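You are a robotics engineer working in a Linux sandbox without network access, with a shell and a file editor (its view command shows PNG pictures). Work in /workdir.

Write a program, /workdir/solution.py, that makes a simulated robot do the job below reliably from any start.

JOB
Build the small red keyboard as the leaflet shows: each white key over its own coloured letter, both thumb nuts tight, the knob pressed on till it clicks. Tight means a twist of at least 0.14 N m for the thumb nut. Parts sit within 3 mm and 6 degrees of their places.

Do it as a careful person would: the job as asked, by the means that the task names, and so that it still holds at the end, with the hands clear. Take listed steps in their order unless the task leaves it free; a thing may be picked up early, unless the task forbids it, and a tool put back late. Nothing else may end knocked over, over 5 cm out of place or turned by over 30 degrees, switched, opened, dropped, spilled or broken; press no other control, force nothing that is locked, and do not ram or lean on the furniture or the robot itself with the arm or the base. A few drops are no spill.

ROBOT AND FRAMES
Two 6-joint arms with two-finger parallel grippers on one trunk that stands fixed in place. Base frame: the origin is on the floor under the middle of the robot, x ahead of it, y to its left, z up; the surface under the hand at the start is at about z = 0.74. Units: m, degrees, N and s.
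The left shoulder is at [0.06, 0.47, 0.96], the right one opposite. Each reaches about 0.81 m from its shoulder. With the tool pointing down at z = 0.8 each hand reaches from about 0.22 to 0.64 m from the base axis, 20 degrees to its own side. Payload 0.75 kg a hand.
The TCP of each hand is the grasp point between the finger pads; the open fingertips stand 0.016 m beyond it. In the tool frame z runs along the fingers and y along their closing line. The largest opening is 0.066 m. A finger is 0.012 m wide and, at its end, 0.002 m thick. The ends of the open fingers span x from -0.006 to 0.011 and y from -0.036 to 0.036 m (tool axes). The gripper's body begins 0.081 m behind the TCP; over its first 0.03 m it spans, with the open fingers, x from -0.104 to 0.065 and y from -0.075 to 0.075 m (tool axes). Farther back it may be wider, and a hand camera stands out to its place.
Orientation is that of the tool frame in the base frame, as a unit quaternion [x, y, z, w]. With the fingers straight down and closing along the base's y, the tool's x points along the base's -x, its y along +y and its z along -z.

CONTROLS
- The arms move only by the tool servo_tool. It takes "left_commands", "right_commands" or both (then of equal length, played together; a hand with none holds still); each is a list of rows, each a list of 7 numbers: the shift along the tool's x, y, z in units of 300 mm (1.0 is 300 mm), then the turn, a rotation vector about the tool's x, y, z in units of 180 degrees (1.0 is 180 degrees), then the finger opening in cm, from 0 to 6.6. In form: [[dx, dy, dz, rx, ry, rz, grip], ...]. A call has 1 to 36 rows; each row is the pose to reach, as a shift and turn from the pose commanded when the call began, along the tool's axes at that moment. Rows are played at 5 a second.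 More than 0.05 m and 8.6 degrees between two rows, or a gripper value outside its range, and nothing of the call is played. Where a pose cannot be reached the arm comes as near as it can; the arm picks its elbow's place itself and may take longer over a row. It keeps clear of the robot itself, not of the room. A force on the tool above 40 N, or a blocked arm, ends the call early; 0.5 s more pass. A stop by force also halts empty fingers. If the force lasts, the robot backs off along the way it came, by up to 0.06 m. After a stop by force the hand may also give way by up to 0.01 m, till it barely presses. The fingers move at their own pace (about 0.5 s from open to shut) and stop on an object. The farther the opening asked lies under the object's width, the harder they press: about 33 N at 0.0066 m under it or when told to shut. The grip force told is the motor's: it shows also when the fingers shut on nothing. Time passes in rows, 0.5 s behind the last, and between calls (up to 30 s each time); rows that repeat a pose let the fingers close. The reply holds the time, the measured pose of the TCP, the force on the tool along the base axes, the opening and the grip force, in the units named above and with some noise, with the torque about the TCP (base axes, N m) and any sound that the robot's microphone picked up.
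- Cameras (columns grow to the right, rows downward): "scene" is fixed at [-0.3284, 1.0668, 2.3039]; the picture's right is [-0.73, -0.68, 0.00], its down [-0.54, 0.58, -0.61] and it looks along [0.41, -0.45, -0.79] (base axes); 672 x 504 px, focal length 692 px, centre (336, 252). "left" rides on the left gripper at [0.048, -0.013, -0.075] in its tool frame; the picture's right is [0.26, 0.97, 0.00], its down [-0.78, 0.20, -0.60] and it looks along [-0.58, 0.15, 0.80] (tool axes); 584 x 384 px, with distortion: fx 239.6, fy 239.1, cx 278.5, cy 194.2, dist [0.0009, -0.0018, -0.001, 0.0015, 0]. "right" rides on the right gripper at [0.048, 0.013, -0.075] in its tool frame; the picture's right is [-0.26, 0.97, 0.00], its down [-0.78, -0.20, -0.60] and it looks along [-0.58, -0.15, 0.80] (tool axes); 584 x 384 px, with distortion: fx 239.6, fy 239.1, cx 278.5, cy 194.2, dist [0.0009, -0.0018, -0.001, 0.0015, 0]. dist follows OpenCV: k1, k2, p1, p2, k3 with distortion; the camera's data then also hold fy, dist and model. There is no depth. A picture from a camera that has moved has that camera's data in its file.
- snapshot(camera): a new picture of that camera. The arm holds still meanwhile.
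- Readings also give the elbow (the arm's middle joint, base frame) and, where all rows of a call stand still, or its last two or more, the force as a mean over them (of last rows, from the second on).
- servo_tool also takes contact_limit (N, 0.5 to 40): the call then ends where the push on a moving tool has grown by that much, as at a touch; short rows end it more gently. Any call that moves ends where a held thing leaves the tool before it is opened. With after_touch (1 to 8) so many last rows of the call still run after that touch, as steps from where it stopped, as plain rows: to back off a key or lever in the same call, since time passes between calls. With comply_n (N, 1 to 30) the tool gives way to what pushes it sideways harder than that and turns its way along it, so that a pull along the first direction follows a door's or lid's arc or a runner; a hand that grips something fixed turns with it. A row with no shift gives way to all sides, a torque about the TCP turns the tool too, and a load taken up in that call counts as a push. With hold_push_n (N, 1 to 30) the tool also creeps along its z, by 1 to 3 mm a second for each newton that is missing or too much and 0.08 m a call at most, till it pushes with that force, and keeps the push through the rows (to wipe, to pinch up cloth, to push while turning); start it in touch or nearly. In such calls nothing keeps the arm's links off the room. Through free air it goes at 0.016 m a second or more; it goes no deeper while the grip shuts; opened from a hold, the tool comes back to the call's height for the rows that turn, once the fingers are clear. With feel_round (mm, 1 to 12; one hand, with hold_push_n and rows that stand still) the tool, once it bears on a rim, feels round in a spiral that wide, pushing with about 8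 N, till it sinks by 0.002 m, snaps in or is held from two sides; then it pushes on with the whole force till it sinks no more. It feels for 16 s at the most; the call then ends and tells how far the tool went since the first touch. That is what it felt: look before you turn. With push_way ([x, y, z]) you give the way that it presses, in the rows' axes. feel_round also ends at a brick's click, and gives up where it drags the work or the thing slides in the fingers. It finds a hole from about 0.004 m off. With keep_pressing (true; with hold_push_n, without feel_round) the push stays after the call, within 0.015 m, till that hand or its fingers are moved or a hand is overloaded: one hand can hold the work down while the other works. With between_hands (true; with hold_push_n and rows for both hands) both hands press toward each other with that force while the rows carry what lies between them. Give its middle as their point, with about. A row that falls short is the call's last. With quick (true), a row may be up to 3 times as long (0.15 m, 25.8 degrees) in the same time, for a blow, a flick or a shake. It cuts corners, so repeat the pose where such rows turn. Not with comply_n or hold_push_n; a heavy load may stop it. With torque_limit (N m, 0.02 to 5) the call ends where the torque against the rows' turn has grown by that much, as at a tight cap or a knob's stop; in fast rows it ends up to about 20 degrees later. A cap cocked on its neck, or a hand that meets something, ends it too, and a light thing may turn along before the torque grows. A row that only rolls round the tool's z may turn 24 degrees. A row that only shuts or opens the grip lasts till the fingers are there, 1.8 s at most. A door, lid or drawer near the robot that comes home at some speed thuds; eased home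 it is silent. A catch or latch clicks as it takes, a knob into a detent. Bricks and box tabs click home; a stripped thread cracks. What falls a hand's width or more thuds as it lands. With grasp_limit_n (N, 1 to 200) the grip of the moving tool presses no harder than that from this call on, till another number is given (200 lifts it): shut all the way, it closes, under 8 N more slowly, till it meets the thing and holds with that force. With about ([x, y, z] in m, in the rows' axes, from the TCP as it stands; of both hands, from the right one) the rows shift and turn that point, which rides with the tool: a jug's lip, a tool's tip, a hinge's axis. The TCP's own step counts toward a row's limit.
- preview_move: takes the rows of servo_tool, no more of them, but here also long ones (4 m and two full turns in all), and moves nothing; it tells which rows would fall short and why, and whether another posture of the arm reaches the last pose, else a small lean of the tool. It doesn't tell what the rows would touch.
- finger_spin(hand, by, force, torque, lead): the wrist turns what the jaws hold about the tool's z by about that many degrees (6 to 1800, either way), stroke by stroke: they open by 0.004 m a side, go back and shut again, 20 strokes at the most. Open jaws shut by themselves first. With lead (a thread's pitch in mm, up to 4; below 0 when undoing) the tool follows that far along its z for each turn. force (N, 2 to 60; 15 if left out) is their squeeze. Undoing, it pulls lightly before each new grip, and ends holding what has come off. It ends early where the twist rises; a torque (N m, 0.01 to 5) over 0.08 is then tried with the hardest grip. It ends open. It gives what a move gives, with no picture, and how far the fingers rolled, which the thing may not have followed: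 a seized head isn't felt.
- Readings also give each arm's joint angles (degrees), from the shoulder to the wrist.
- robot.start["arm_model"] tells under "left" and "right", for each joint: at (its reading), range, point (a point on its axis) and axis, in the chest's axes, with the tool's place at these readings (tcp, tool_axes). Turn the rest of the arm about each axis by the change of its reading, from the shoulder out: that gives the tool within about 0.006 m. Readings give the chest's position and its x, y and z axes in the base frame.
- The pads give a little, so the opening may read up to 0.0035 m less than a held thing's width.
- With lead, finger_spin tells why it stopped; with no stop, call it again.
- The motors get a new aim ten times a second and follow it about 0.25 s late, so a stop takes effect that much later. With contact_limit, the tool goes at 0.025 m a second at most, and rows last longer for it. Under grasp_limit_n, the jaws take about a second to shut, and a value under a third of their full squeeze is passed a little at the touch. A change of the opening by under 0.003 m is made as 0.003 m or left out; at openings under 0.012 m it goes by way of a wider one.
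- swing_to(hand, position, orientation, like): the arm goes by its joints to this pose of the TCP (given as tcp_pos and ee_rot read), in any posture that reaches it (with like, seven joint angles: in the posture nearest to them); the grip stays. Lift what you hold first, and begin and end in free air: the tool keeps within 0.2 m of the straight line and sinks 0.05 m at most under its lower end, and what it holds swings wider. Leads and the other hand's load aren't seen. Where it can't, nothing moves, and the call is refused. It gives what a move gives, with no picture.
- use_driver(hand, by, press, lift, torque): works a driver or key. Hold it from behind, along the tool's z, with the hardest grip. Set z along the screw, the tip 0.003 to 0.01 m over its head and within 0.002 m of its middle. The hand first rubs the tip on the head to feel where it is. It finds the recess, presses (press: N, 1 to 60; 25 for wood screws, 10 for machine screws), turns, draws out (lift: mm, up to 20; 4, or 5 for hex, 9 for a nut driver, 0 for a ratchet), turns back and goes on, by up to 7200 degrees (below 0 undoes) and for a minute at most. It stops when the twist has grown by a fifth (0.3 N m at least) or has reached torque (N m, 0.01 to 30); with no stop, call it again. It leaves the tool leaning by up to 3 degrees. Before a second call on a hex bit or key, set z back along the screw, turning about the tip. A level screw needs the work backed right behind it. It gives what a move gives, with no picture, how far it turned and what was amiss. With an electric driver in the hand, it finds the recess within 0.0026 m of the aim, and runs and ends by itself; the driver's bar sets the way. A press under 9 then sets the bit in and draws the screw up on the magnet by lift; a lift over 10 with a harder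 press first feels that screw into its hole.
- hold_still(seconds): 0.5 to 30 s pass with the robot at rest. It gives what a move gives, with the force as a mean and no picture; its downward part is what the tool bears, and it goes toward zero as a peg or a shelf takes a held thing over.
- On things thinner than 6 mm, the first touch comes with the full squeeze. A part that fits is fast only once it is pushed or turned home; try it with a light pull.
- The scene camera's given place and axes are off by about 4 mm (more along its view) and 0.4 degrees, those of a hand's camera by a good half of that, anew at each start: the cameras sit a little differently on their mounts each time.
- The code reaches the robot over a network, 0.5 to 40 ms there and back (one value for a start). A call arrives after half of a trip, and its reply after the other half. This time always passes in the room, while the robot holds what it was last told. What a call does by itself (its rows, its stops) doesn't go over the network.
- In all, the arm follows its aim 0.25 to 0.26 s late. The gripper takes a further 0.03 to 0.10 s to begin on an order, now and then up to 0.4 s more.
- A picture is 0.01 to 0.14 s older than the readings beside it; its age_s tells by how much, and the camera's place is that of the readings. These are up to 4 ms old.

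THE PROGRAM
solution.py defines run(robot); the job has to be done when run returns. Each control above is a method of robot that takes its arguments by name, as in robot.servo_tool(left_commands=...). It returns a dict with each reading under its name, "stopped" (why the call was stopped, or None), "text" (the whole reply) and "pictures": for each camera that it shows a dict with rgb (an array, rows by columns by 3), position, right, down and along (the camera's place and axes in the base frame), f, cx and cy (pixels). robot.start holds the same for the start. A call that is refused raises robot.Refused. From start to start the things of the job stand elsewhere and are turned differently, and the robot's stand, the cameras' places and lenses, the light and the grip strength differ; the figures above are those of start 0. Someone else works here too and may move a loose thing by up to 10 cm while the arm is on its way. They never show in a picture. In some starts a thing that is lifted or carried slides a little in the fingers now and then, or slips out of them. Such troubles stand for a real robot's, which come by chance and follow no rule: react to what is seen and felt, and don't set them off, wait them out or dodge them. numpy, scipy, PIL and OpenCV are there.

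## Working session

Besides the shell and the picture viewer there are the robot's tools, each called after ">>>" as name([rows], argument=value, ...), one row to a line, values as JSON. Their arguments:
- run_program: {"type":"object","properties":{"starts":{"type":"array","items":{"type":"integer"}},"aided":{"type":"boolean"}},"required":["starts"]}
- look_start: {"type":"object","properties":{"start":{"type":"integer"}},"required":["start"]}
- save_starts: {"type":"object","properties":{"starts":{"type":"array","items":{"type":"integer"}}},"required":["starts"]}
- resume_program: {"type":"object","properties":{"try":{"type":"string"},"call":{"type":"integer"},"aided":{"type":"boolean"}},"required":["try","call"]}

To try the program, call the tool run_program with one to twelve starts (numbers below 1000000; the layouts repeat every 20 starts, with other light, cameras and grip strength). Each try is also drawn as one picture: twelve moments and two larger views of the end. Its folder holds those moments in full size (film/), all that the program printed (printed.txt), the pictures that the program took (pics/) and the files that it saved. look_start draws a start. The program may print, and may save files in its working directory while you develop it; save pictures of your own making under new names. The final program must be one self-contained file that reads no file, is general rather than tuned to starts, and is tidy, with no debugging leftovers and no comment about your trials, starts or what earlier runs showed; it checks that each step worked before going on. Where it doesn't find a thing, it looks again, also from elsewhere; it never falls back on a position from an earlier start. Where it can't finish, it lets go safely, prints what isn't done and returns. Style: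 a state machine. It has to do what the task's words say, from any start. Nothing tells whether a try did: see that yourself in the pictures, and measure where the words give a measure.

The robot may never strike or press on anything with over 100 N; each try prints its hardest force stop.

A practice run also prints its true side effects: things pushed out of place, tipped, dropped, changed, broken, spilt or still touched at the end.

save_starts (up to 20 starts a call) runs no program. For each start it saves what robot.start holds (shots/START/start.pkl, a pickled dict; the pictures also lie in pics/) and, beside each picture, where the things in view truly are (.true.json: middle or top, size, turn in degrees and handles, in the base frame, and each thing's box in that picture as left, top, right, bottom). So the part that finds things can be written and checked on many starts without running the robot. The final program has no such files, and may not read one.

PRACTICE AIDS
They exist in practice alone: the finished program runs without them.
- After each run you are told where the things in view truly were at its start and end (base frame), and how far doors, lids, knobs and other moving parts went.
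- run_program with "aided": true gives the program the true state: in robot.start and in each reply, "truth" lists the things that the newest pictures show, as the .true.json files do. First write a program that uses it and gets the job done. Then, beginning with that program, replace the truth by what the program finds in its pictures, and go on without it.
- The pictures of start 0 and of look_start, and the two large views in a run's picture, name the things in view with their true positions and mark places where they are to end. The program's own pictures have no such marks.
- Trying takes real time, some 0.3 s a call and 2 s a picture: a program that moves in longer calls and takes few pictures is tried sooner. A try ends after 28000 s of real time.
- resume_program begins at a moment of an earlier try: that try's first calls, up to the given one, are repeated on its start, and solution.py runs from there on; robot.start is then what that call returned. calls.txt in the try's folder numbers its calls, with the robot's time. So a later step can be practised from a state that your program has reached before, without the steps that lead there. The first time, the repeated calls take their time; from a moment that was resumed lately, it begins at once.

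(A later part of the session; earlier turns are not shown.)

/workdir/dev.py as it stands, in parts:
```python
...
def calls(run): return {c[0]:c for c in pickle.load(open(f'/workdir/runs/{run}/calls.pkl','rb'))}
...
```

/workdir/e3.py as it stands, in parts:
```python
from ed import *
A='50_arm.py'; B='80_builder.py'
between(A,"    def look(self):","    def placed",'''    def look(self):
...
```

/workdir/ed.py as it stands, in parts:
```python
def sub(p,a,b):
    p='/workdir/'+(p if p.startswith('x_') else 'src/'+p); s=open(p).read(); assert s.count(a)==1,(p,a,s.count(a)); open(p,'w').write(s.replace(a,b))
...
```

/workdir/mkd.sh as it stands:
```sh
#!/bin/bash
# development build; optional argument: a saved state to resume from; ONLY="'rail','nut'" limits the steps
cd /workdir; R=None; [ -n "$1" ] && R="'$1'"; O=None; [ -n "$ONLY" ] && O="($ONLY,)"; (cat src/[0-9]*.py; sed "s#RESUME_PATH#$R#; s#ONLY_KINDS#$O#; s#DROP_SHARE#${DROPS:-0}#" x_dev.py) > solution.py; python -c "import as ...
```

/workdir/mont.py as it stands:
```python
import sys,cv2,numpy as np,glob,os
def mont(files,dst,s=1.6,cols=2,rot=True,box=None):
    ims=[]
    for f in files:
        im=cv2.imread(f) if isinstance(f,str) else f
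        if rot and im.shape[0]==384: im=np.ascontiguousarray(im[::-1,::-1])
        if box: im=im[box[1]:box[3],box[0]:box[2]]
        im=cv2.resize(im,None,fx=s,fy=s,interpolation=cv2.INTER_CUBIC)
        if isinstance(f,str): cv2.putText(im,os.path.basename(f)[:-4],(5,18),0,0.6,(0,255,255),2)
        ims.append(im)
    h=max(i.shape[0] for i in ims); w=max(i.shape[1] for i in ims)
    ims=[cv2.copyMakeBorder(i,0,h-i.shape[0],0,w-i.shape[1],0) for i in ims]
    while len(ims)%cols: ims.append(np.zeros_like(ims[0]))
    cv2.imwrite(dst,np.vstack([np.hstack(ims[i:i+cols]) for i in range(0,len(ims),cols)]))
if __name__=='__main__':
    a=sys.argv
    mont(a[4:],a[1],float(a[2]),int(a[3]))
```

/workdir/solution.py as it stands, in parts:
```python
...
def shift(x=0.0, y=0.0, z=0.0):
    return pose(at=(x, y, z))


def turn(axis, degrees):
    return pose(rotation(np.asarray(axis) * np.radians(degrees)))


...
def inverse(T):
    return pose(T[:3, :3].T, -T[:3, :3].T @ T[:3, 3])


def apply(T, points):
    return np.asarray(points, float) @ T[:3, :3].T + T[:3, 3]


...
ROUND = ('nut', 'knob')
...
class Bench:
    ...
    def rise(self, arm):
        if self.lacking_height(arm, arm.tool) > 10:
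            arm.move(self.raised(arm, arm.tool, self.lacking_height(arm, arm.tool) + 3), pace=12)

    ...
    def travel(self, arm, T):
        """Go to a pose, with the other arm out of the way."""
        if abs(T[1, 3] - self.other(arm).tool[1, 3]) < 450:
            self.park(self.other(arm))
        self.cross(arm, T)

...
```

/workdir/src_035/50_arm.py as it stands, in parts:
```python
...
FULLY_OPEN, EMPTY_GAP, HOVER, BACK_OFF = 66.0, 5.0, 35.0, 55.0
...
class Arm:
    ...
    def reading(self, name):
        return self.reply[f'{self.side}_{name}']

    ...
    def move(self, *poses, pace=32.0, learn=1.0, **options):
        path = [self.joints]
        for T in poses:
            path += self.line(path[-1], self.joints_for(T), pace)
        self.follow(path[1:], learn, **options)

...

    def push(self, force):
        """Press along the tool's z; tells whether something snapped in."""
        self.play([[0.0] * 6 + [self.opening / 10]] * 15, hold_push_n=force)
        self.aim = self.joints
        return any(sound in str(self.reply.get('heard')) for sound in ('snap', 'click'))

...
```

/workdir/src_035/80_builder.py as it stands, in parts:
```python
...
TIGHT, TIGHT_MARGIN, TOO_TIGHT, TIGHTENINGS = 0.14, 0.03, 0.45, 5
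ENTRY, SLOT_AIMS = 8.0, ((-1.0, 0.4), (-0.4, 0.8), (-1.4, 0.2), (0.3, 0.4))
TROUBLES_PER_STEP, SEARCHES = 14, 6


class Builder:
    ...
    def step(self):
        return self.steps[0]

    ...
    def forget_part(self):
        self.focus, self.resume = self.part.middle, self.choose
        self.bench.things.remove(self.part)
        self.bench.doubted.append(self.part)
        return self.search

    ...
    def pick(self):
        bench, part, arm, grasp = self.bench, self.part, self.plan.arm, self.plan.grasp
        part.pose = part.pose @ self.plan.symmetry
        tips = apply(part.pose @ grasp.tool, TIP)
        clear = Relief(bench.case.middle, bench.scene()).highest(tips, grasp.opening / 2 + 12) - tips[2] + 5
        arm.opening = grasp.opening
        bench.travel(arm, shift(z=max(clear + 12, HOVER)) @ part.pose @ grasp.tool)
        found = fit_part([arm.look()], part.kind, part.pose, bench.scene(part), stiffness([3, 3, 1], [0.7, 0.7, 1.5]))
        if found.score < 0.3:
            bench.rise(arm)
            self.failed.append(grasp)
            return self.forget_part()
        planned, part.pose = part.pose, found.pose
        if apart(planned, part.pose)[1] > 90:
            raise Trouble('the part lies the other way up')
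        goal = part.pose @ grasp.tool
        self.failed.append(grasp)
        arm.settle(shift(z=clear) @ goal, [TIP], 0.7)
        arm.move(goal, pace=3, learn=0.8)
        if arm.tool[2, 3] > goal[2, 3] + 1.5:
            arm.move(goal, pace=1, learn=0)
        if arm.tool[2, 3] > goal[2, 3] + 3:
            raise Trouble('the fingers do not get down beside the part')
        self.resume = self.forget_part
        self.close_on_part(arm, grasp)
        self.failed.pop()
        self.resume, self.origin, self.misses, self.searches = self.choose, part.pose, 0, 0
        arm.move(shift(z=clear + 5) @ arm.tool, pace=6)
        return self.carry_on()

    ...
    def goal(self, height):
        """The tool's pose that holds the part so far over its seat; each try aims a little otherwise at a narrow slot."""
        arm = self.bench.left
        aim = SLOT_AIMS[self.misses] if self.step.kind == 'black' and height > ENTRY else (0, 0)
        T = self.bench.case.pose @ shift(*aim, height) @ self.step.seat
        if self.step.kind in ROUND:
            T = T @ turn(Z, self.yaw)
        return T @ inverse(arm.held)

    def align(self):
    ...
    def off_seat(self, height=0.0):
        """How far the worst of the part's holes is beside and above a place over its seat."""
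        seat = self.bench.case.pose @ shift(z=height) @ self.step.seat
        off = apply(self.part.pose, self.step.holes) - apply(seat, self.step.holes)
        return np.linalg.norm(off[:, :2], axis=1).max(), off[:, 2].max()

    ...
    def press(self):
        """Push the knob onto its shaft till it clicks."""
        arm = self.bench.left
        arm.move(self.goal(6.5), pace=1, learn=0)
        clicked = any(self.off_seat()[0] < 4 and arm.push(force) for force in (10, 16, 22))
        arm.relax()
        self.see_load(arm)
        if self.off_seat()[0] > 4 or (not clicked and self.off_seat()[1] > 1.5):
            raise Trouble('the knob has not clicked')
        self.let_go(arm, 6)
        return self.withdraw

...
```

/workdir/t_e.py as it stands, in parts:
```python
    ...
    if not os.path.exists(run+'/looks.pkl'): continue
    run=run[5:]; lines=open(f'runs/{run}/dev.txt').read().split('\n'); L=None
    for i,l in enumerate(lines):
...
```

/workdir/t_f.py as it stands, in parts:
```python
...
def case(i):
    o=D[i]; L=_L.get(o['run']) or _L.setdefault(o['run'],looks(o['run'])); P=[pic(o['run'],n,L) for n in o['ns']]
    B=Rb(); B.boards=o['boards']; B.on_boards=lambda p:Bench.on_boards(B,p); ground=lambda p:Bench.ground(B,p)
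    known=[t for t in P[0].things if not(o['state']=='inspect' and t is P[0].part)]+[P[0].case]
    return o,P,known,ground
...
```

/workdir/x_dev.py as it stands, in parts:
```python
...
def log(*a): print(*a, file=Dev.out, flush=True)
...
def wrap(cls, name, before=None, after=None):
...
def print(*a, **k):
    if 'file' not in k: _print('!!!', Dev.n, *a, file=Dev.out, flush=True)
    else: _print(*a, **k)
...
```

```bash
cd /workdir; for f in runs/03[2345]_*/dev.txt; do echo -n "$f: "; awk '/ PRESS/{p=1;n=0} p&&/off seat/{printf "%s ", $0; n++} /CHECK|RECOVER/{if(p)printf "| "; p=0}' $f | sed 's/ *off seat//g' | cut -c1-150; echo; done | grep -v '^$' | sed 's/runs\///; s/\/dev.txt//' | head -60; cat x_dev.py
```

```text
032_start163:  [1.6 6.8] [ 2.  -3.8] | 
032_start165:  [2.6 7.4] [7.6 7. ] [7.6 7. ] [8.7 6.8] | [1.7 7.5] [2.4 5.3] [5.7 2.8] [2.7 7. ] [2.7 7. ] | [1.4 9.5] [1.5 8.7] [0.8 1. ] [0.9 0.4] | 
032_start166: 
032_start168:  [0.7 5.6] [ 1.6 -3.7] | 
032_start169:  [0.7 6.2] [ 1.8 -4.1] | 
032_start171:  [1.2 6.6] [ 1.5 -3.9] | 
032_start172:  [0.2 5.6] [ 1.5 -3.7] | 
032_start174:  [0.3 5.7] [ 1.6 -3.9] | 
032_start175:  [0.7 6.6] [ 1.4 -3.7] | 
032_start176:  [1.  6.7] [ 1.3 -3.8] | 
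032_start178:  [0.7 9.1] [2.8 5.6] [4.9 3.9] [2.1 6.5] [2.1 6.5] | [0.8 7.6] [ 1.4 -2.2] [ 1.9 -4.2] | 
032_start179:  [1.2 6.8] [ 1.3 -3.5] | 
033_start180:  [0.3 8.1] [ 0.1 -1.8] | 
033_start181:  [1.2 6.4] [ 0.3 -2.4] | 
033_start182:  [0.4 6.7] [ 0.6 -2.6] | 
033_start184:  [0.7 6.3] [ 0.4 -2.5] | 
033_start186:  [0.6 7.4] [ 0.4 -1.8] | 
033_start187:  [1.2 7. ] [ 0.6 -2.8] | 
033_start188:  [0.5 8.4] [ 0.3 -1.6] | 
033_start189:  [1.  4.8] [ 0.6 -2.4] | 
033_start190:  [0.9 6.9] [ 0.7 -2. ] | 
033_start192:  [0.7 7.2] [ 0.2 -1.8] | 
033_start193:  [0.4 6. ] [ 0.2 -1.6] | 
033_start197:  [0.6 6.1] [ 1.4 -2.3] | 
034_start160: 
034_start161: 
034_start162: 
034_start164: 
034_start183:  [0.6 6. ] [ 0.9 -2.7] | 
034_start185: 
034_start191:  [0.5 7.4] [ 1.4 -1.7] [ 0.2 -1.2] | 
034_start194:  [0.5 7.6] [ 0.9 -2.5] | 
034_start195:  [0.4 7.5] [ 1.3 -2.4] | 
034_start196: 
034_start198: 
034_start199: 
035_start20:  [0.6 7.5] [ 0.6 -2.1] | 
035_start22:  [1.  7.5] [ 0.3 -0.7] | 
035_start24:  [1.4 7.4] [ 1.4 -0.1] [ 1.1 -2.7] | 
035_start25:  [2.8 9. ] [9.3 7.7] [9.3 7.7] [ 9.7 10.5] | [ 1.  10.2] [ 1.8 10. ] [2.2 9.7] [ 2.4 10. ] [ 2.4 10. ] | [ 0.6 10.1] [0.6 9.9] [1.5 9.9] [1.9 9.9] [1.
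035_start26:  [0.7 8.3] [ 1.1 -2.7] | 
035_start28:  [2.3 8.2] [2.  6.2] [ 2.5 -3. ] [ 1.1 -2.4] | 
035_start29: 
035_start31: 
035_start32: 
035_start36:  [0.2 7.2] [ 0.5 -2.5] | 
035_start38:  [0.8 8.4] [0.7 7.6] [ 1.7 -0.5] [ 0.4 -0.9] | 
035_start39:  [0.3 7.2] [ 0.5 -2.3] | 
# development harness: logs, light records of pictures, saved states
import pickle, time, traceback, sys, types, copy, functools, os
np.set_printoptions(precision=1, suppress=True, linewidth=170)
RESUME = RESUME_PATH
ONLY = ONLY_KINDS
class Dev: n = 0; state = ''; looks = []; out = open('dev.txt', 'w'); builder = None; calls = []
def log(*a): print(*a, file=Dev.out, flush=True)
def tw(T): t = to_twist(T); return np.r_[t[:3], np.degrees(t[3:])]
class Recorder:
    def __init__(s, robot): s.robot, s.start, s.Refused = robot, robot.start, robot.Refused
    def __getattr__(s, name):
        if name.startswith('__'): raise AttributeError(name)
        def call(**kw):
            t = time.time(); r = getattr(s.robot, name)(**kw); Dev.n += 1
            Dev.calls.append((Dev.n, Dev.state, name, kw, {k: v for k, v in r.items() if k not in ('pictures', 'text')}, time.time() - t))
            if r.get('heard') or r.get('stopped'): log('      [%d]' % Dev.n, r.get('heard', ''), (r.get('stopped') or '')[:130])
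            return r
        return call
    def __reduce__(s): return (str, ('robot',))
def share_module():
    mod = types.ModuleType(__name__); mod.__dict__.update(globals()); sys.modules[__name__] = mod
def _get(s): d = dict(s.__dict__); d['rgb'] = s.rgb.astype('u1'); return d
def _set(s, d): s.__dict__.update(d); s.rgb = d['rgb'].astype('f4')
Picture.__getstate__, Picture.__setstate__ = _get, _set
def wrap(cls, name, before=None, after=None):
    f = getattr(cls, name) if cls else globals()[name]
    @functools.wraps(f)
    def g(*a, **k):
        m = before(*a, **k) if before else None
        r = f(*a, **k)
        if after: after(m, r, *a, **k)
        return r
    setattr(cls, name, g) if cls else globals().__setitem__(name, g)
def note_look(m, p, arm):
    B = Dev.builder.bench
    Dev.looks.append(dict(n=Dev.n, state=Dev.state, side=arm.side, camera=p.camera, tool=p.tool, gap=arm.gap, case=B.case.pose, things=[(t.kind, t.pose, t.seat is not None) for t in B.things], part=Dev.builder.part and (Dev.builder.part.kind, Dev.builder.part.pose)))
wrap(Arm, 'look', after=note_look)
def enter(name):
    def before(b):
        Dev.state = name
        if name in ('choose', 'draw_near', 'search', 'survey', 'recover', 'run_down', 'tighten', 'thread', 'press', 'finish', 'align', 'find_nut'):
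            share_module(); c = copy.copy(b); c.picture = c.mishaps = None; c.bench = copy.copy(b.bench); c.resume = b.resume.__name__
            if name != 'survey': c.bench.sightings = []
            pickle.dump((c, name), open(f'state_{Dev.n}.pkl', 'wb'))
        log('%d %s%s' % (Dev.n, name.upper(), ' ' + b.step.name if name == 'choose' and b.steps else ''))
    return before
for _n in [n for n in 'calibrate survey draw_near search choose inspect pick hand_over set_down align insert check press thread find_nut run_down tighten recover give_up finish review regrip'.split() if hasattr(Builder, n)]: wrap(Builder, _n, enter(_n))
def note_plan(m, pl, b, part):
    if pl is None: return log('    no plan', part.kind, part.middle)
    log('    plan', part.kind, part.middle, 'tilt %.0f' % degrees_between(part.pose[:3, 2], Z), pl.arm.side, 'cost %.1f' % pl.cost, 'tips', apply(pl.grasp.tool, TIP), 'pitch %.0f' % degrees_between(pl.grasp.tool[:3, 2], -Z), 'open %.0f' % pl.grasp.opening, '' if pl.rest is None else 'rest %s tilt %.0f' % (pl.rest[:3, 3], degrees_between(pl.rest[:3, 2], Z)))
wrap(Builder, 'plan_for', after=note_plan)
wrap(Arm, 'settle', lambda *a: Dev.n, lambda m, r, arm, T, g, tol: log('    settle %d calls %.2f' % (Dev.n - m, arm.off(T, g))))
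wrap(Arm, 'grip', after=lambda m, r, arm, o, **k: o == 0 and Dev.state == 'pick' and log('    gap %.1f' % arm.gap, 'at', tw(inverse(Dev.builder.part.pose @ Dev.builder.plan.grasp.tool) @ arm.tool)))
def note_fit(m, f, pictures, body, guess, *a, **k):
    who = sys._getframe(2).f_code.co_name
    who = 'see_load' if who == 'fitted' and sys._getframe(3).f_code.co_name == 'see_load' and 'found' not in sys._getframe(3).f_locals else who
    if who in ('see_load', 'follow_case', 'seen_in_seat', 'hand_over'): log('    [%d] %s %.2f/%d' % (Dev.n, who, f.score, f.extent), tw(inverse(guess) @ f.pose))
wrap(None, 'fit', after=note_fit)
def note_part(m, f, pictures, kind, guess, *a, **k):
    if sys._getframe(2).f_code.co_name == 'pick': log('    [%d] hover %.2f/%d' % (Dev.n, f.score, f.extent), tw(inverse(guess) @ f.pose))
wrap(None, 'fit_part', after=note_part)
def note_reading(m, f, pictures, thing, scene, ground, doubting):
    if sys._getframe(2).f_code.co_name == 'read': log('    [%d] seen %s %.2f/%d' % (Dev.n, thing.kind, f.score, f.extent), thing.middle, tw(inverse(thing.pose) @ f.pose))
wrap(None, 'best_reading', after=note_reading)
wrap(Builder, 'see_load', after=lambda m, r, b, arm: log('    held', r, tw(inverse(b.plan.grasp.tool) @ inverse(arm.held))))
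wrap(Builder, 'off_seat', after=lambda m, r, *a: log('    off seat', np.array(r)))
wrap(Builder, 'stroke', None, lambda m, r, b, *a: log('    [%d] stroke' % Dev.n, np.array(a), 'turned %.0f' % (a[0] - np.degrees(b.bench.left.joints[5])), r, 'tips', apply(inverse(b.bench.case.pose @ b.step.seat) @ b.bench.left.tool, TIP)))
wrap(Bench, 'take_stock', lambda B, *a: list(B.things), lambda m, r, B, *a: log('    stock', len(B.things), [(t.kind, t.middle.round().astype(int).tolist(), int(degrees_between(t.pose[:3, 2], Z))) for t in B.things if t not in m]))
wrap(Bench, 'look_closer', lambda B, *a: list(B.things), lambda m, r, B, *a: log('    closer', len(B.things), [(t.kind, t.middle.round().astype(int).tolist(), int(degrees_between(t.pose[:3, 2], Z))) for t in B.things if t not in m], 'missing', B.missing()))
wrap(Bench, 'examine', lambda B, arm, part, d: part.pose, lambda m, r, B, arm, part, d: (r[1].score < 0.6 or not upright(r[1].pose)) and log('    examined %s %.2f' % (part.kind, r[1].score), Thing(part.kind, r[1].pose).middle, 'tilt %.0f' % degrees_between(r[1].pose[:3, 2], Z)))
wrap(Bench, 'revise', lambda B, *a: list(B.things), lambda m, r, B, *a: log('    forgot', [t.kind for t in m if t not in B.things]))
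wrap(Bench, 'sight_keys', after=lambda m, r, B, *a: log('    offsets', [np.degrees(x.offsets) for x in B.arms], len(B.sightings)))
DROPS = DROP_SHARE
def dropping(pick):
    @functools.wraps(pick)
    def g(b):
        nxt = pick(b); arm = b.plan.arm
        if not hasattr(Dev, 'rng'): Dev.rng = np.random.default_rng(int(abs(arm.tool[0, 3]) * 1000)); Dev.dropped = []
        if arm.load and Dev.rng.random() < DROPS * (0.35 if b.part.kind in NOTES else 1) and Dev.dropped.count(b.step.name) < 2:
            Dev.dropped.append(b.step.name); r = Dev.rng
            T = shift(z=r.uniform(20, 65)) @ turned_about(arm.tool[:3, 3], turn(unit(np.r_[r.normal(size=2), 0]), r.uniform(0, 18))) @ arm.tool
            T = b.bench.raised(arm, T, 0)
            if arm.posture(T) is not None:
                arm.move(T, pace=10); log('    DROP', b.part.kind, b.part.middle); load, arm.load = arm.load, None
                arm.grip(arm.gap + 6); arm.load = load; arm.grip(0)
        return nxt
    return g
if DROPS: Builder.pick = dropping(Builder.pick)
_print = print
def print(*a, **k):
    if 'file' not in k: _print('!!!', Dev.n, *a, file=Dev.out, flush=True)
    else: _print(*a, **k)
def run(robot):
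    rec = Recorder(robot); t = time.time(); c = time.process_time()
    try:
        if RESUME:
            share_module(); b, name = pickle.load(open('/workdir/runs/' + RESUME, 'rb')); Dev.n = int(RESUME.split('_')[-1][:-4])
            b.mishaps = (Trouble, rec.Refused, ValueError, cv2.error); b.resume = getattr(b, b.resume); b.steps = [s for s in STEPS if s.name in [q.name for q in b.steps]]; b.failed = []; b.__dict__.setdefault('rounds', 0); b.__dict__.setdefault('unsure', [])
            for a in b.bench.arms: a.robot = rec; a.read(robot.start)
            b.calibrate = getattr(b, name)
        else:
            b = Builder(rec); b.steps = [s for s in b.steps if ONLY is None or s.kind in ONLY]
        Dev.builder = b; b.run()
    except BaseException: log(traceback.format_exc()); _print(traceback.format_exc()[-500:])
    finally:
        pickle.dump(Dev.looks, open('looks.pkl', 'wb')); pickle.dump(Dev.calls, open('calls.pkl', 'wb'))
        _print('sim %.0f' % Dev.calls[-1][4].get('time_s', 0), 'calls', Dev.n, 'real %.0f cpu %.0f' % (time.time() - t, time.process_time() - c), 'left', len(b.steps), 'troubles', open('dev.txt').read().count('!!!') - 1)
```

```bash
cd /workdir; export OMP_NUM_THREADS=1 OPENBLAS_NUM_THREADS=1; cat > t_j.py <<'EOF'
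from dev import *
for run,ns in (('035_start25',range(1446,1453)),('035_start32',(977,978,979,1015))):
    C=calls(run)
    for n in ns:
        r=C[n][4]; s='left' if 'left_commands' in C[n][3] else 'right'
        print(run,n,C[n][1],s,r.get(s+'_tcp_pos'),r.get(s+'_joint angles'),{k:str(v)[:300] for k,v in r.items() if 'reach' in k}, 'other',r.get(('right' if s=='left' else 'left')+'_tcp_pos'))
EOF
python t_j.py; cat src/70_planner.py
```

```text
035_start25 1446 set_down left [0.3341, -0.0203, 0.7576] [73.0, 58.6, 0.0, 60.8, -40.5, 66.6, -71.6] {} other [0.3308, -0.4385, 0.957]
035_start25 1447 set_down left [0.3335, -0.0186, 0.7748] [73.0, 56.5, 0.0, 61.4, -39.9, 68.1, -73.4] {} other [0.3308, -0.4385, 0.9571]
035_start25 1448 inspect left [0.3335, -0.0183, 0.7748] [73.0, 56.5, 0.0, 61.5, -39.9, 68.1, -73.4] {'left hand out of reach, approached as far as the arm can': "row 1 (row 1: the arm would meet the robot's body; short by 0.011 m and 0.0 degrees)"} other [0.3308, -0.4385, 0.9571]
035_start25 1449 recover left [0.3334, -0.0178, 0.7752] [73.0, 56.4, 0.0, 61.5, -39.8, 68.2, -73.6] {'left hand out of reach, approached as far as the arm can': "row 1 (row 1: the arm would meet the robot's body; short by 0.013 m and 0.0 degrees)"} other [0.3308, -0.4385, 0.9571]
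035_start25 1450 recover left [0.3335, -0.0178, 0.7753] [73.0, 56.4, 0.0, 61.5, -39.8, 68.2, -73.6] {'left hand out of reach, approached as far as the arm can': "row 1 (row 1: the arm would meet the robot's body; short by 0.013 m and 0.0 degrees)"} other [0.3308, -0.4385, 0.9571]
035_start25 1451 recover left [0.3331, -0.0162, 0.8456] [72.9, 48.7, 0.0, 62.1, -38.2, 73.4, -78.4] {} other [0.3308, -0.4385, 0.9571]
035_start25 1452 inspect left [0.3353, -0.028, 0.8522] [64.7, 54.0, 0.0, 43.7, -10.5, 84.5, 1.8] {} other [0.3308, -0.4386, 0.9572]
035_start32 977 pick right [0.2626, 0.0074, 0.8386] [77.8, 52.9, 0.0, 54.2, -29.1, 90.4, -54.5] {} other [0.3394, 0.4286, 0.9497]
035_start32 978 pick right [0.2626, 0.0095, 0.8068] [77.8, 55.5, 0.0, 55.2, -29.0, 86.4, -52.8] {'right hand out of reach, approached as far as the arm can': "row 4 (row 4: the arm would meet the robot's body; short by 0.007 m and 0.0 degrees)"} other [0.3394, 0.4286, 0.9498]
035_start32 979 recover right [0.2611, 0.0056, 0.8332] [77.8, 53.2, 0.0, 54.8, -28.8, 89.9, -54.5] {} other [0.3395, 0.4287, 0.9499]
035_start32 1015 pick right [0.262, 0.008, 0.808] [78.0, 55.3, 0.0, 55.7, -29.4, 86.6, -52.4] {'right hand out of reach, approached as far as the arm can': "row 4 (row 4: the arm would meet the robot's body; short by 0.008 m and 0.0 degrees)"} other [0.3379, 0.4273, 0.9502]
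# ---------------------------------------------------------------------------
# Planning: how to grip a part, and where to set it down to grip it anew.
# ---------------------------------------------------------------------------

def hand_points(opening):
    """Points on the fingers and the palm in the tool's frame, and the room that each needs round it."""
    fingers = [(x, side * (opening / 2 + y), 16 - 74 * share)
               for share in (0, 0.07, 0.15, 0.25, 0.4, 0.6, 1) for side in (1, -1)
               for x in np.linspace(-6 - 25 * share, 11 + 13 * share, 4) for y in (0, 2 + 31 * share)]
    return np.vstack([fingers, PALM]), np.r_[np.zeros(len(fingers)), np.full(len(PALM), 7.0)]


class Grasp:
    """The tool's pose in a part's frame. With a fitting grasp the part can go to its seat."""

    def __init__(self, tips, width, slack, cost, fitting):
        self.tool, self.width, self.opening = tips @ DOWN @ shift(*-TIP), width, width + 2 * slack
        self.cost, self.fitting = cost + (7 - slack) / 6, fitting

    def clear_of(self, other):
        """Whether two hands can have these grasps at the same time."""
        hands = [apply(grasp.tool, hand_points(opening)[0]) for grasp, opening in ((self, self.width), (other, other.opening))]
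        return cdist(*hands).min() > 15


def long_grasps(kind, depth, balance, sections):
    """Grasps across sections (y, left, right, height) of a part with its weight at y = balance.

    The rail's place in the fingers can be told only with the camera over one of its holes.
    """
    for section, side, pitch, flip, slack in product(sections, range(0, 360, 90), range(-30, 31, 15), (90, -90), (7, 4)):
        y, left, right, height = section
        fitting = side == pitch == 0 and height > BODIES[kind].high[2] - 1 and (kind != 'rail' or y * np.sign(flip) < -60)
        width, thickness = (height, right - left) if side % 180 else (right - left, height)
        tips_height = max(thickness - depth, 3.5) + abs(pitch) / 10
        tips = (shift((left + right) / 2, y, height / 2) @ turn(Y, side) @ shift(z=tips_height - thickness / 2)
                @ turn(X, pitch) @ turn(Z, flip))
        grasp = Grasp(tips, width, slack, abs(y - balance) / 50 + abs(pitch) / 40, fitting)
        if apply(inverse(grasp.tool), BODIES[kind].corners)[:, 2].min() > -55:
            yield grasp


def round_grasps(middle, width):
    for pitch, slack in product(range(-165, 181, 15), (7, 4)):
        tips = shift(z=middle) @ turn(X, pitch) @ shift(z=-4 if abs(pitch) < 130 else 0) @ turn(Z, 90)
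        yield Grasp(tips, width, slack, abs(pitch) / 90, pitch == 0)


GRASPS = {
    'black': list(long_grasps('black', 14.5, -8, [(y, -5.7, 5.7, 31) for y in (-24, -8, 6)] + [(30, -5.7, 5.7, 20)])),
    'rail': list(long_grasps('rail', 10, 0, [(y, -10.8, 10.8, 14) for y in (-65, -20, 20, 65)])),
    'nut': list(round_grasps(8, 22.5)), 'knob': list(round_grasps(11, 20)),
    **{note: list(long_grasps(note, 7, -20, [(y, -HEAD, HEAD, 20) for y in (-52, -30)]
                              + [(y, *TAILS[note], 20) for y in (3, 25, 48)])) for note in NOTES}}


def symmetries(kind):
    return np.array([turn(Z, yaw) for yaw in range(0, 360, 15 if kind in ROUND else 180 if kind == 'rail' else 360)])


class Relief:
    """How much level room there is beside some things, at any height."""

    SIZE = np.array([700, 1500])

    def __init__(self, centre, scene):
        self.origin = centre[:2] - self.SIZE / 2
        self.heights = np.full(self.SIZE, TABLE, np.float32)
        solids = [apply(T, piece.corners) for body, T in scene for piece in body.pieces if piece.edges != 'top']
        for corners in sorted(solids, key=lambda corners: corners[:, 2].max()):
            outline = cv2.convexHull(np.int32((corners[:, :2] - self.origin).round())[:, ::-1].copy())
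            cv2.fillConvexPoly(self.heights, outline, 2.0 * round(corners[:, 2].max() / 2))
        self.levels = np.unique(self.heights)
        self.maps = np.array([np.clip(self.distance(self.heights < level) - self.distance(self.heights >= level), -60, 60)
                              for level in np.r_[self.levels, np.inf]], np.float16)

    @staticmethod
    def distance(mask):
        return cv2.distanceTransform(np.uint8(mask), cv2.DIST_L2, 5)

    def cells(self, points):
        return tuple(np.moveaxis(np.clip((points[..., :2] - self.origin).round(), 0, self.SIZE - 1).astype(int), -1, 0))

    def room(self, points, under):
        """From each point to the nearest thing that comes up to so far under it; negative inside."""
        return self.maps[(np.searchsorted(self.levels, points[..., 2] - under), *self.cells(points))].astype(float)

    def highest(self, point, radius):
        return self.heights[self.cells(level_grid(point, radius, 1))].max()


class Plan:
    """Which arm grips a part how, and where it brings it: to its seat if rest is None.

    At its rest the part is set down, or else taken over by the other hand with the onward plan.
    """

    def __init__(self, cost, arm, grasp, symmetry=np.eye(4), rest=None, onward=None):
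        self.cost, self.arm, self.grasp, self.symmetry, self.rest, self.onward = cost, arm, grasp, symmetry, rest, onward


class Planner:
    REGRIP_COST, MEETING_POINT = 3.0, (350, 0, 930)

    def __init__(self, bench, thing, seat, failed):
        self.bench, self.thing, self.seat, self.failed = bench, thing, seat, failed
        self.grasps, self.turns = GRASPS[thing.kind], symmetries(thing.kind)
        self.relief = Relief(bench.case.middle, bench.scene(thing) + scene_of(bench.boards))
        self.pose = shift(z=max(0.0, sunk(thing, bench.ground) - 1)) @ thing.pose
        self.toppled = thing.pose[2, 2] < 0.7

    def strain(self, arm, tools):
        """The cost of some poses for an arm: near its full stretch, near the leaflet, or with the wrist wound up."""
        spare = arm.chain.spare_reach(shift(z=HOVER) @ tools)
        wound = 1 - (tools[:, :2, 0] * unit(arm.chain.shoulder[:2] - tools[:, :2, 3])).sum(1)
        cost = 2 * (1 - spare / 40).clip(0) ** 2 + 0.25 * wound ** 2 + self.bench.overreach(tools) / 8
        return np.where(spare > 7, cost, np.inf)

    def costs(self, arm, grasp, poses, least_room):
        """The cost of having the hand at a grasp, for each of some poses of the part."""
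        tools = poses @ grasp.tool
        costs = np.where((tools[:, 2, 2] < -0.45) & (np.abs(tools[:, 2, 1]) < 0.75), 4 * np.abs(tools[:, 2, 1]), np.inf)
        chosen = np.isfinite(costs) & (arm.chain.spare_reach(tools) > 7)
        points, needs = hand_points(grasp.opening) if chosen.any() else (np.zeros((1, 3)), 0)
        room = (self.relief.room(apply_each(tools[chosen], points), 1.5 + needs) - 1.5 * needs).min(1)
        crowding = np.where(room > least_room, 2 * (1 - room / 6).clip(0) ** 2, np.inf)
        costs[chosen] += grasp.cost + 1.5 * self.failed.count(grasp) + crowding + self.strain(arm, tools[chosen])
        return np.where(chosen, costs, np.inf)

    def picks(self, arms, grasps):
        """The ways to pick the part up, the cheapest first."""
        poses = self.pose @ self.turns
        plans = [Plan(cost, arm, grasp, symmetry) for arm, grasp in product(arms, grasps)
                 for cost, symmetry in zip(self.costs(arm, grasp, poses, -3), self.turns) if np.isfinite(cost)]
        return (plan for plan in sorted(plans, key=lambda plan: plan.cost)
                if plan.arm.reaches(self.pose @ plan.symmetry @ plan.grasp.tool))

    def fitting(self):
        """The grasps with which the left arm can bring the part to its seat, and what that costs."""
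        left, grasps = self.bench.left, [grasp for grasp in self.grasps if grasp.fitting]
        if self.thing.kind in ROUND:
            return dict.fromkeys(grasps, 0.0)
        tools = {grasp: self.bench.case.pose @ shift(z=10) @ self.seat @ grasp.tool for grasp in grasps}
        return {grasp: self.strain(left, T[None])[0] for grasp, T in tools.items() if left.reaches(T)}

    def free_poses(self, attitude):
        """The poses, so turned, in which the part has level and known ground under it and room round it."""
        bench, body, kind = self.bench, self.thing.body, self.thing.kind
        centre = np.r_[bench.case.middle[0] - 40, 0 if self.toppled and kind not in ROUND else 0.5 * self.thing.middle[1].clip(0), TABLE]
        spots = level_grid(centre, 240, 10).reshape(-1, 3)
        known = np.vstack([apply(thing.pose, thing.body.corners) for thing in bench.boards + [bench.case]])
        bounds = ConvexHull(known[:, :2]).equations
        spots = spots[((spots[:, :2] @ bounds[:, :2].T + bounds[:, 2]).max(1) < -15) & (spots[:, 0] < bench.case.middle[0] + 70)]
        spots[:, 2] += BOARD * bench.on_boards(spots)
        spots = spots[self.relief.room(spots, -2) > 12]
        poses = []
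        for yaw in range(0, 360, 15):
            T = resting(kind, (0, 0), 0, turn(Z, yaw) @ attitude)
            outline = apply(T, body.points[::3]) * (1, 1, 0)
            foot = spots[:, None] + 0.7 * outline[::3]
            level = (bench.on_boards(foot) == (spots[:, 2:] > TABLE)).all(1)
            room = self.relief.room(spots[:, None] + outline, -2).min(1)
            poses += [(shift(*spot) @ T, (1 - gap / 16).clip(0) ** 2) for spot, gap in zip(spots[level], room[level]) if gap > 4]
        return np.array([T for T, _ in poses]).reshape(-1, 4, 4), np.array([cost for _, cost in poses])

    @cached_property
    def rests(self):
        """For each attitude to set the part down in: the poses, and what it costs to go on from there.

        A round part rights itself from a lean, and is turned over by way of lying on its side.
        """
        kind, (poses, costs) = self.thing.kind, self.free_poses(np.eye(4))
        onward = [cost + self.costs(self.bench.left, grasp, poses, 1) for grasp, cost in self.fitting().items()]
        costs = costs + np.min(onward + [np.full(len(poses), np.inf)], axis=0)
        best = np.argsort(costs)[:min(1200, np.isfinite(costs).sum())]
        rests = [(poses[best], costs[best])]
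        if kind in ROUND:
            rests += [(poses[best] @ resting(kind, (0, 0), 0, turn(X, lean)), costs[best] + abs(lean) / 12)
                      for lean in (20, -20, 40, -40)]
        if kind in ROUND and self.pose[2, 2] < -0.3:
            poses, costs = self.free_poses(turn(X, 90))
            onward = [self.costs(arm, grasp, poses, 4) for arm, grasp in product(self.bench.arms, self.grasps)
                      if -0.8 < grasp.tool[2, 2] < -0.4 and grasp.tool[1, 2] < 0 and grasp.opening > grasp.width + 10]
            costs = costs + np.min(onward, axis=0) + 2 * self.REGRIP_COST
            rests += [(poses @ turned_about(self.thing.body.centre, turn(X, lean) @ turn(Z, yaw)), costs + lean / 12)
                      for lean, yaw in product((0, 15), (0, 180))]
        return rests

    def with_rest(self, plan):
        """A pick, with the best place to set the part down from it; or None."""
        options = []
        for poses, onward in self.rests:
            way = np.linalg.norm(poses[:, :3, 3] - self.thing.middle, axis=1)
            costs = onward + self.costs(plan.arm, plan.grasp, poses, 1) + way / 400
            options += [(costs[i], poses[i]) for i in np.argsort(costs)[:6] if np.isfinite(costs[i])]
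        for cost, rest in sorted(options, key=lambda option: option[0]):
            if plan.arm.reaches(rest @ plan.grasp.tool):
                return Plan(plan.cost + cost + self.REGRIP_COST, plan.arm, plan.grasp, plan.symmetry, rest)
        return None

    def meeting(self, giving, taking):
        """A cost, and the pose in the air at which a part is most easily passed from one hand to the other."""
        across = giving.grasp.tool[:3, 2] - taking.grasp.tool[:3, 2]
        facing, options = turned_onto(across, np.sign(taking.arm.chain.shoulder[1]) * Y), [(np.inf, None)]
        for roll in range(0, 360, 20):
            T = shift(*self.MEETING_POINT) @ turn(Y, roll) @ facing @ shift(*-self.thing.body.centre)
            tools = [(plan.arm, T @ plan.grasp.tool @ shift(z=-back)) for plan in (giving, taking) for back in (0, BACK_OFF)]
            postures = [arm.posture(tool, 20) if tool[2, 2] < 0.1 else None for arm, tool in tools]
            if all(joints is not None for joints in postures):
                options.append((sum(0.1 * joints[3] ** 2 + 0.05 * joints[5] ** 2 + 0.2 / joints[4] for joints in postures), T))
        return min(options, key=lambda option: option[0])

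    def hand_overs(self, picks):
        """Plans in which the other hand takes a toppled part by its top and sets it down upright."""
        from_top = [grasp for grasp in self.grasps if grasp.tool[2, 2] < -0.99 and grasp.opening > grasp.width + 10]
        takings = list(filter(None, (self.with_rest(Plan(0, arm, grasp)) for arm, grasp in product(self.bench.arms, from_top))))
        pairs = [(giving, taking) for giving, taking in product(picks, takings)
                 if giving.arm is not taking.arm and giving.grasp.clear_of(taking.grasp)]
        for giving, taking in sorted(pairs, key=lambda pair: pair[0].cost + pair[1].cost)[:16]:
            cost, meeting = self.meeting(giving, taking)
            if meeting is not None:
                yield Plan(giving.cost + taking.cost + cost, giving.arm, giving.grasp, giving.symmetry, meeting, taking)

    def best(self):
        """The cheapest plan, or None."""
        fitting, plans = self.fitting(), []
        for plan in self.picks([self.bench.left], fitting):
            plans.append(Plan(plan.cost + fitting[plan.grasp], plan.arm, plan.grasp, plan.symmetry))
        if min([plan.cost for plan in plans], default=np.inf) > self.REGRIP_COST + 1:
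            cheapest = {}
            for plan in self.picks(self.bench.arms, self.grasps):
                cheapest.setdefault((plan.arm, plan.grasp), plan)
            picks = list(cheapest.values())[:50]
            plans += filter(None, map(self.with_rest, picks))
            if not plans and self.thing.kind not in ROUND:
                plans += self.hand_overs(picks)
        return min(plans, key=lambda plan: plan.cost, default=None)
```

```bash
cd /workdir; export OMP_NUM_THREADS=1 OPENBLAS_NUM_THREADS=1; cat > t_j.py <<'EOF'
from dev import *
ok=[];bad=[]
for f in sorted(glob.glob('runs/03[2345]_*')):
    run=os.path.basename(f)
    try: C=calls(run)
    except Exception: continue
    for n,c in C.items():
        for s in ('left','right'):
            if s+'_commands' in c[3]:
                r=c[4]; j=r[s+'_joint angles']
                (bad if any('body' in str(v) for k,v in r.items() if 'reach' in k) else ok).append((j[0],j[1],j[3],j[4],j[5],s,run,n,c[1]))
print(len(ok)); [print(b) for b in bad]
from collections import Counter
for lo in (66,70,74,78,82,90):
    S=[o for o in ok if o[0]>lo]; print(lo,len(S),'max j1',max([o[1] for o in S],default=0),Counter((o[5],o[8]) for o in S).most_common(7))
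S=sorted([o for o in ok if o[0]>64],key=lambda o:-(o[0]+o[1]))[:25]
for o in S: print(o)
EOF
python t_j.py
```

```text
40438
(73.0, 56.5, 61.5, -39.9, 68.1, 'left', '035_start25', 1448, 'inspect')
(73.0, 56.4, 61.5, -39.8, 68.2, 'left', '035_start25', 1449, 'recover')
(73.0, 56.4, 61.5, -39.8, 68.2, 'left', '035_start25', 1450, 'recover')
(77.8, 55.5, 55.2, -29.0, 86.4, 'right', '035_start32', 978, 'pick')
(78.0, 55.3, 55.7, -29.4, 86.6, 'right', '035_start32', 1015, 'pick')
(78.1, 55.0, 56.4, -29.5, 85.7, 'right', '035_start32', 1053, 'pick')
66 312 max j1 65.4 [(('right', 'calibrate'), 101), (('left', 'pick'), 52), (('right', 'survey'), 42), (('right', 'set_down'), 30), (('right', 'inspect'), 22), (('left', 'inspect'), 19), (('left', 'recover'), 14)]
70 102 max j1 61.2 [(('right', 'calibrate'), 44), (('left', 'pick'), 18), (('right', 'survey'), 14), (('left', 'set_down'), 13), (('left', 'recover'), 3), (('right', 'pick'), 3), (('right', 'recover'), 3)]
74 46 max j1 53.2 [(('right', 'calibrate'), 21), (('left', 'pick'), 17), (('right', 'pick'), 3), (('right', 'recover'), 3), (('left', 'align'), 1), (('left', 'set_down'), 1)]
78 20 max j1 52.5 [(('left', 'pick'), 9), (('right', 'calibrate'), 8), (('left', 'align'), 1), (('right', 'pick'), 1), (('right', 'recover'), 1)]
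82 1 max j1 48.9 [(('right', 'calibrate'), 1)]
90 0 max j1 0 []
(86.2, 48.9, 41.7, -24.9, 67.9, 'right', '033_start197', 46, 'calibrate')
(67.2, 65.4, 25.5, -10.6, 85.0, 'left', '035_start28', 170, 'inspect')
(67.6, 65.0, 26.3, -10.9, 84.6, 'left', '033_start188', 169, 'inspect')
(81.7, 50.4, 30.8, -15.1, 79.8, 'right', '034_start161', 45, 'calibrate')
(72.9, 58.8, 27.8, -3.3, 91.5, 'right', '033_start181', 66, 'survey')
(73.0, 58.6, 60.8, -40.5, 66.6, 'left', '035_start25', 1446, 'set_down')
(70.3, 61.2, 54.8, -40.7, 74.0, 'left', '035_start38', 1604, 'set_down')
(79.3, 52.1, 77.4, -52.2, 57.0, 'left', '032_start172', 724, 'pick')
(79.3, 52.0, 77.4, -52.1, 57.1, 'left', '032_start172', 723, 'pick')
(70.3, 61.0, 54.9, -40.7, 73.9, 'left', '035_start38', 1603, 'set_down')
(73.0, 58.1, 61.3, -40.5, 65.9, 'left', '035_start25', 1445, 'set_down')
(77.8, 53.2, 54.8, -28.8, 89.9, 'right', '035_start32', 979, 'recover')
(78.0, 52.9, 55.4, -29.3, 89.8, 'right', '035_start32', 1016, 'recover')
(77.8, 52.9, 54.2, -29.1, 90.4, 'right', '035_start32', 977, 'pick')
(78.1, 52.5, 55.4, -29.5, 89.8, 'right', '035_start32', 1052, 'pick')
(78.1, 52.5, 55.9, -29.4, 89.2, 'right', '035_start32', 1054, 'recover')
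(67.0, 63.5, 29.6, -10.1, 81.9, 'left', '033_start188', 170, 'inspect')
(67.8, 62.6, 43.3, -15.5, 68.4, 'right', '034_start164', 154, 'set_down')
(78.0, 52.4, 55.2, -29.5, 89.7, 'right', '035_start32', 1014, 'pick')
(70.4, 60.0, 55.1, -40.7, 75.3, 'left', '035_start38', 1605, 'set_down')
(67.8, 62.5, 43.5, -15.5, 67.8, 'right', '034_start164', 153, 'set_down')
(67.8, 62.5, 42.2, -15.4, 70.4, 'right', '034_start164', 155, 'set_down')
(67.3, 62.6, 30.9, -10.2, 81.9, 'left', '035_start28', 171, 'inspect')
(65.8, 64.1, 38.2, -13.7, 79.0, 'right', '033_start193', 152, 'set_down')
(65.8, 64.1, 37.8, -13.7, 79.7, 'right', '033_start193', 153, 'set_down')
```

```bash
cd /workdir; export OMP_NUM_THREADS=1 OPENBLAS_NUM_THREADS=1; cat > e2.py <<'EOF'
from ed import *
sub('80_builder.py','''        arm.opening = grasp.opening
        bench.travel(arm, shift(z=max(clear + 12, HOVER)) @ part.pose @ grasp.tool)
''','''        arm.opening = grasp.opening
        self.failed.append(grasp)
        bench.travel(arm, shift(z=max(clear + 12, HOVER)) @ part.pose @ grasp.tool)
''')
sub('80_builder.py','''            bench.rise(arm)
            self.failed.append(grasp)
            return self.forget_part()''','''            bench.rise(arm)
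            return self.forget_part()''')
sub('80_builder.py','''        goal = part.pose @ grasp.tool
        self.failed.append(grasp)
''','''        goal = part.pose @ grasp.tool
''')
sub('80_builder.py','''        """The tool's pose that holds the part so far over its seat; each try aims a little otherwise at a narrow slot."""
        arm = self.bench.left
        aim = SLOT_AIMS[self.misses] if self.step.kind == 'black' and height > ENTRY else (0, 0)
        T = self.bench.case.pose @ shift(*aim, height) @ self.step.seat
        if self.step.kind in ROUND:
            T = T @ turn(Z, self.yaw)
        return T @ inverse(arm.held)
''','''        """The tool's pose that holds the part so far over its seat; each try aims a little otherwise at a narrow slot or pin."""
        aim = SLOT_AIMS[self.misses] if self.step.kind == 'black' and height > ENTRY else (0, 0)
        T = self.bench.case.pose @ shift(*aim, height) @ self.step.seat
        if self.step.kind in ROUND:
            T = T @ shift(*apply(turn(Z, 137 * self.troubles), X * PIN_AIMS[self.misses])) @ turn(Z, self.yaw)
        return T @ inverse(self.bench.left.held)
''')
sub('80_builder.py','''(-1.4, 0.2), (0.3, 0.4))
''','''(-1.4, 0.2), (0.3, 0.4))
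PIN_AIMS = (0, 0.6, 1.2, 1.5)
''')
sub('80_builder.py','''        """Push the knob onto its shaft till it clicks."""
        arm = self.bench.left
        arm.move(self.goal(6.5), pace=1, learn=0)
        clicked = any(self.off_seat()[0] < 4 and arm.push(force) for force in (10, 16, 22))
''','''        """Push the knob onto its shaft till it clicks; standing on the shaft's end, it is first felt in."""
        arm = self.bench.left
        arm.move(self.goal(6.5), pace=1, learn=0)
        clicked = self.off_seat()[1] > 8.8 and arm.push(10, feel_round=4)
        clicked = clicked or any(self.off_seat()[0] < 4 and arm.push(force) for force in (10, 16, 22))
''')
sub('50_arm.py','''    def push(self, force):''','''    def push(self, force, **options):''')
sub('50_arm.py','''hold_push_n=force)''','''hold_push_n=force, **options)''')
EOF
python e2.py; ONLY="'knob'," ./mkd.sh 2>&1 | tail -3; ONLY="'knob'" ./mkd.sh; cat >> solution.py <<'EOF'
PIN_AIMS = (2.6, 2.6, 0, 0)
wrap(Arm, 'push', after=lambda m, r, arm, f, **k: log('    push', f, k, r, {a: str(b)[:200] for a, b in arm.reply.items() if a not in ('pictures', 'text') and not a.startswith(('left_', 'right_', 'chest'))}, arm.reading('ft_force')))
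EOF
grep -n "^ONLY\|^DROPS" solution.py
```

```text
    ONLY = ('knob',,)
                   ^
SyntaxError: invalid syntax
2141:ONLY = ('knob',)
2209:DROPS = 0
```

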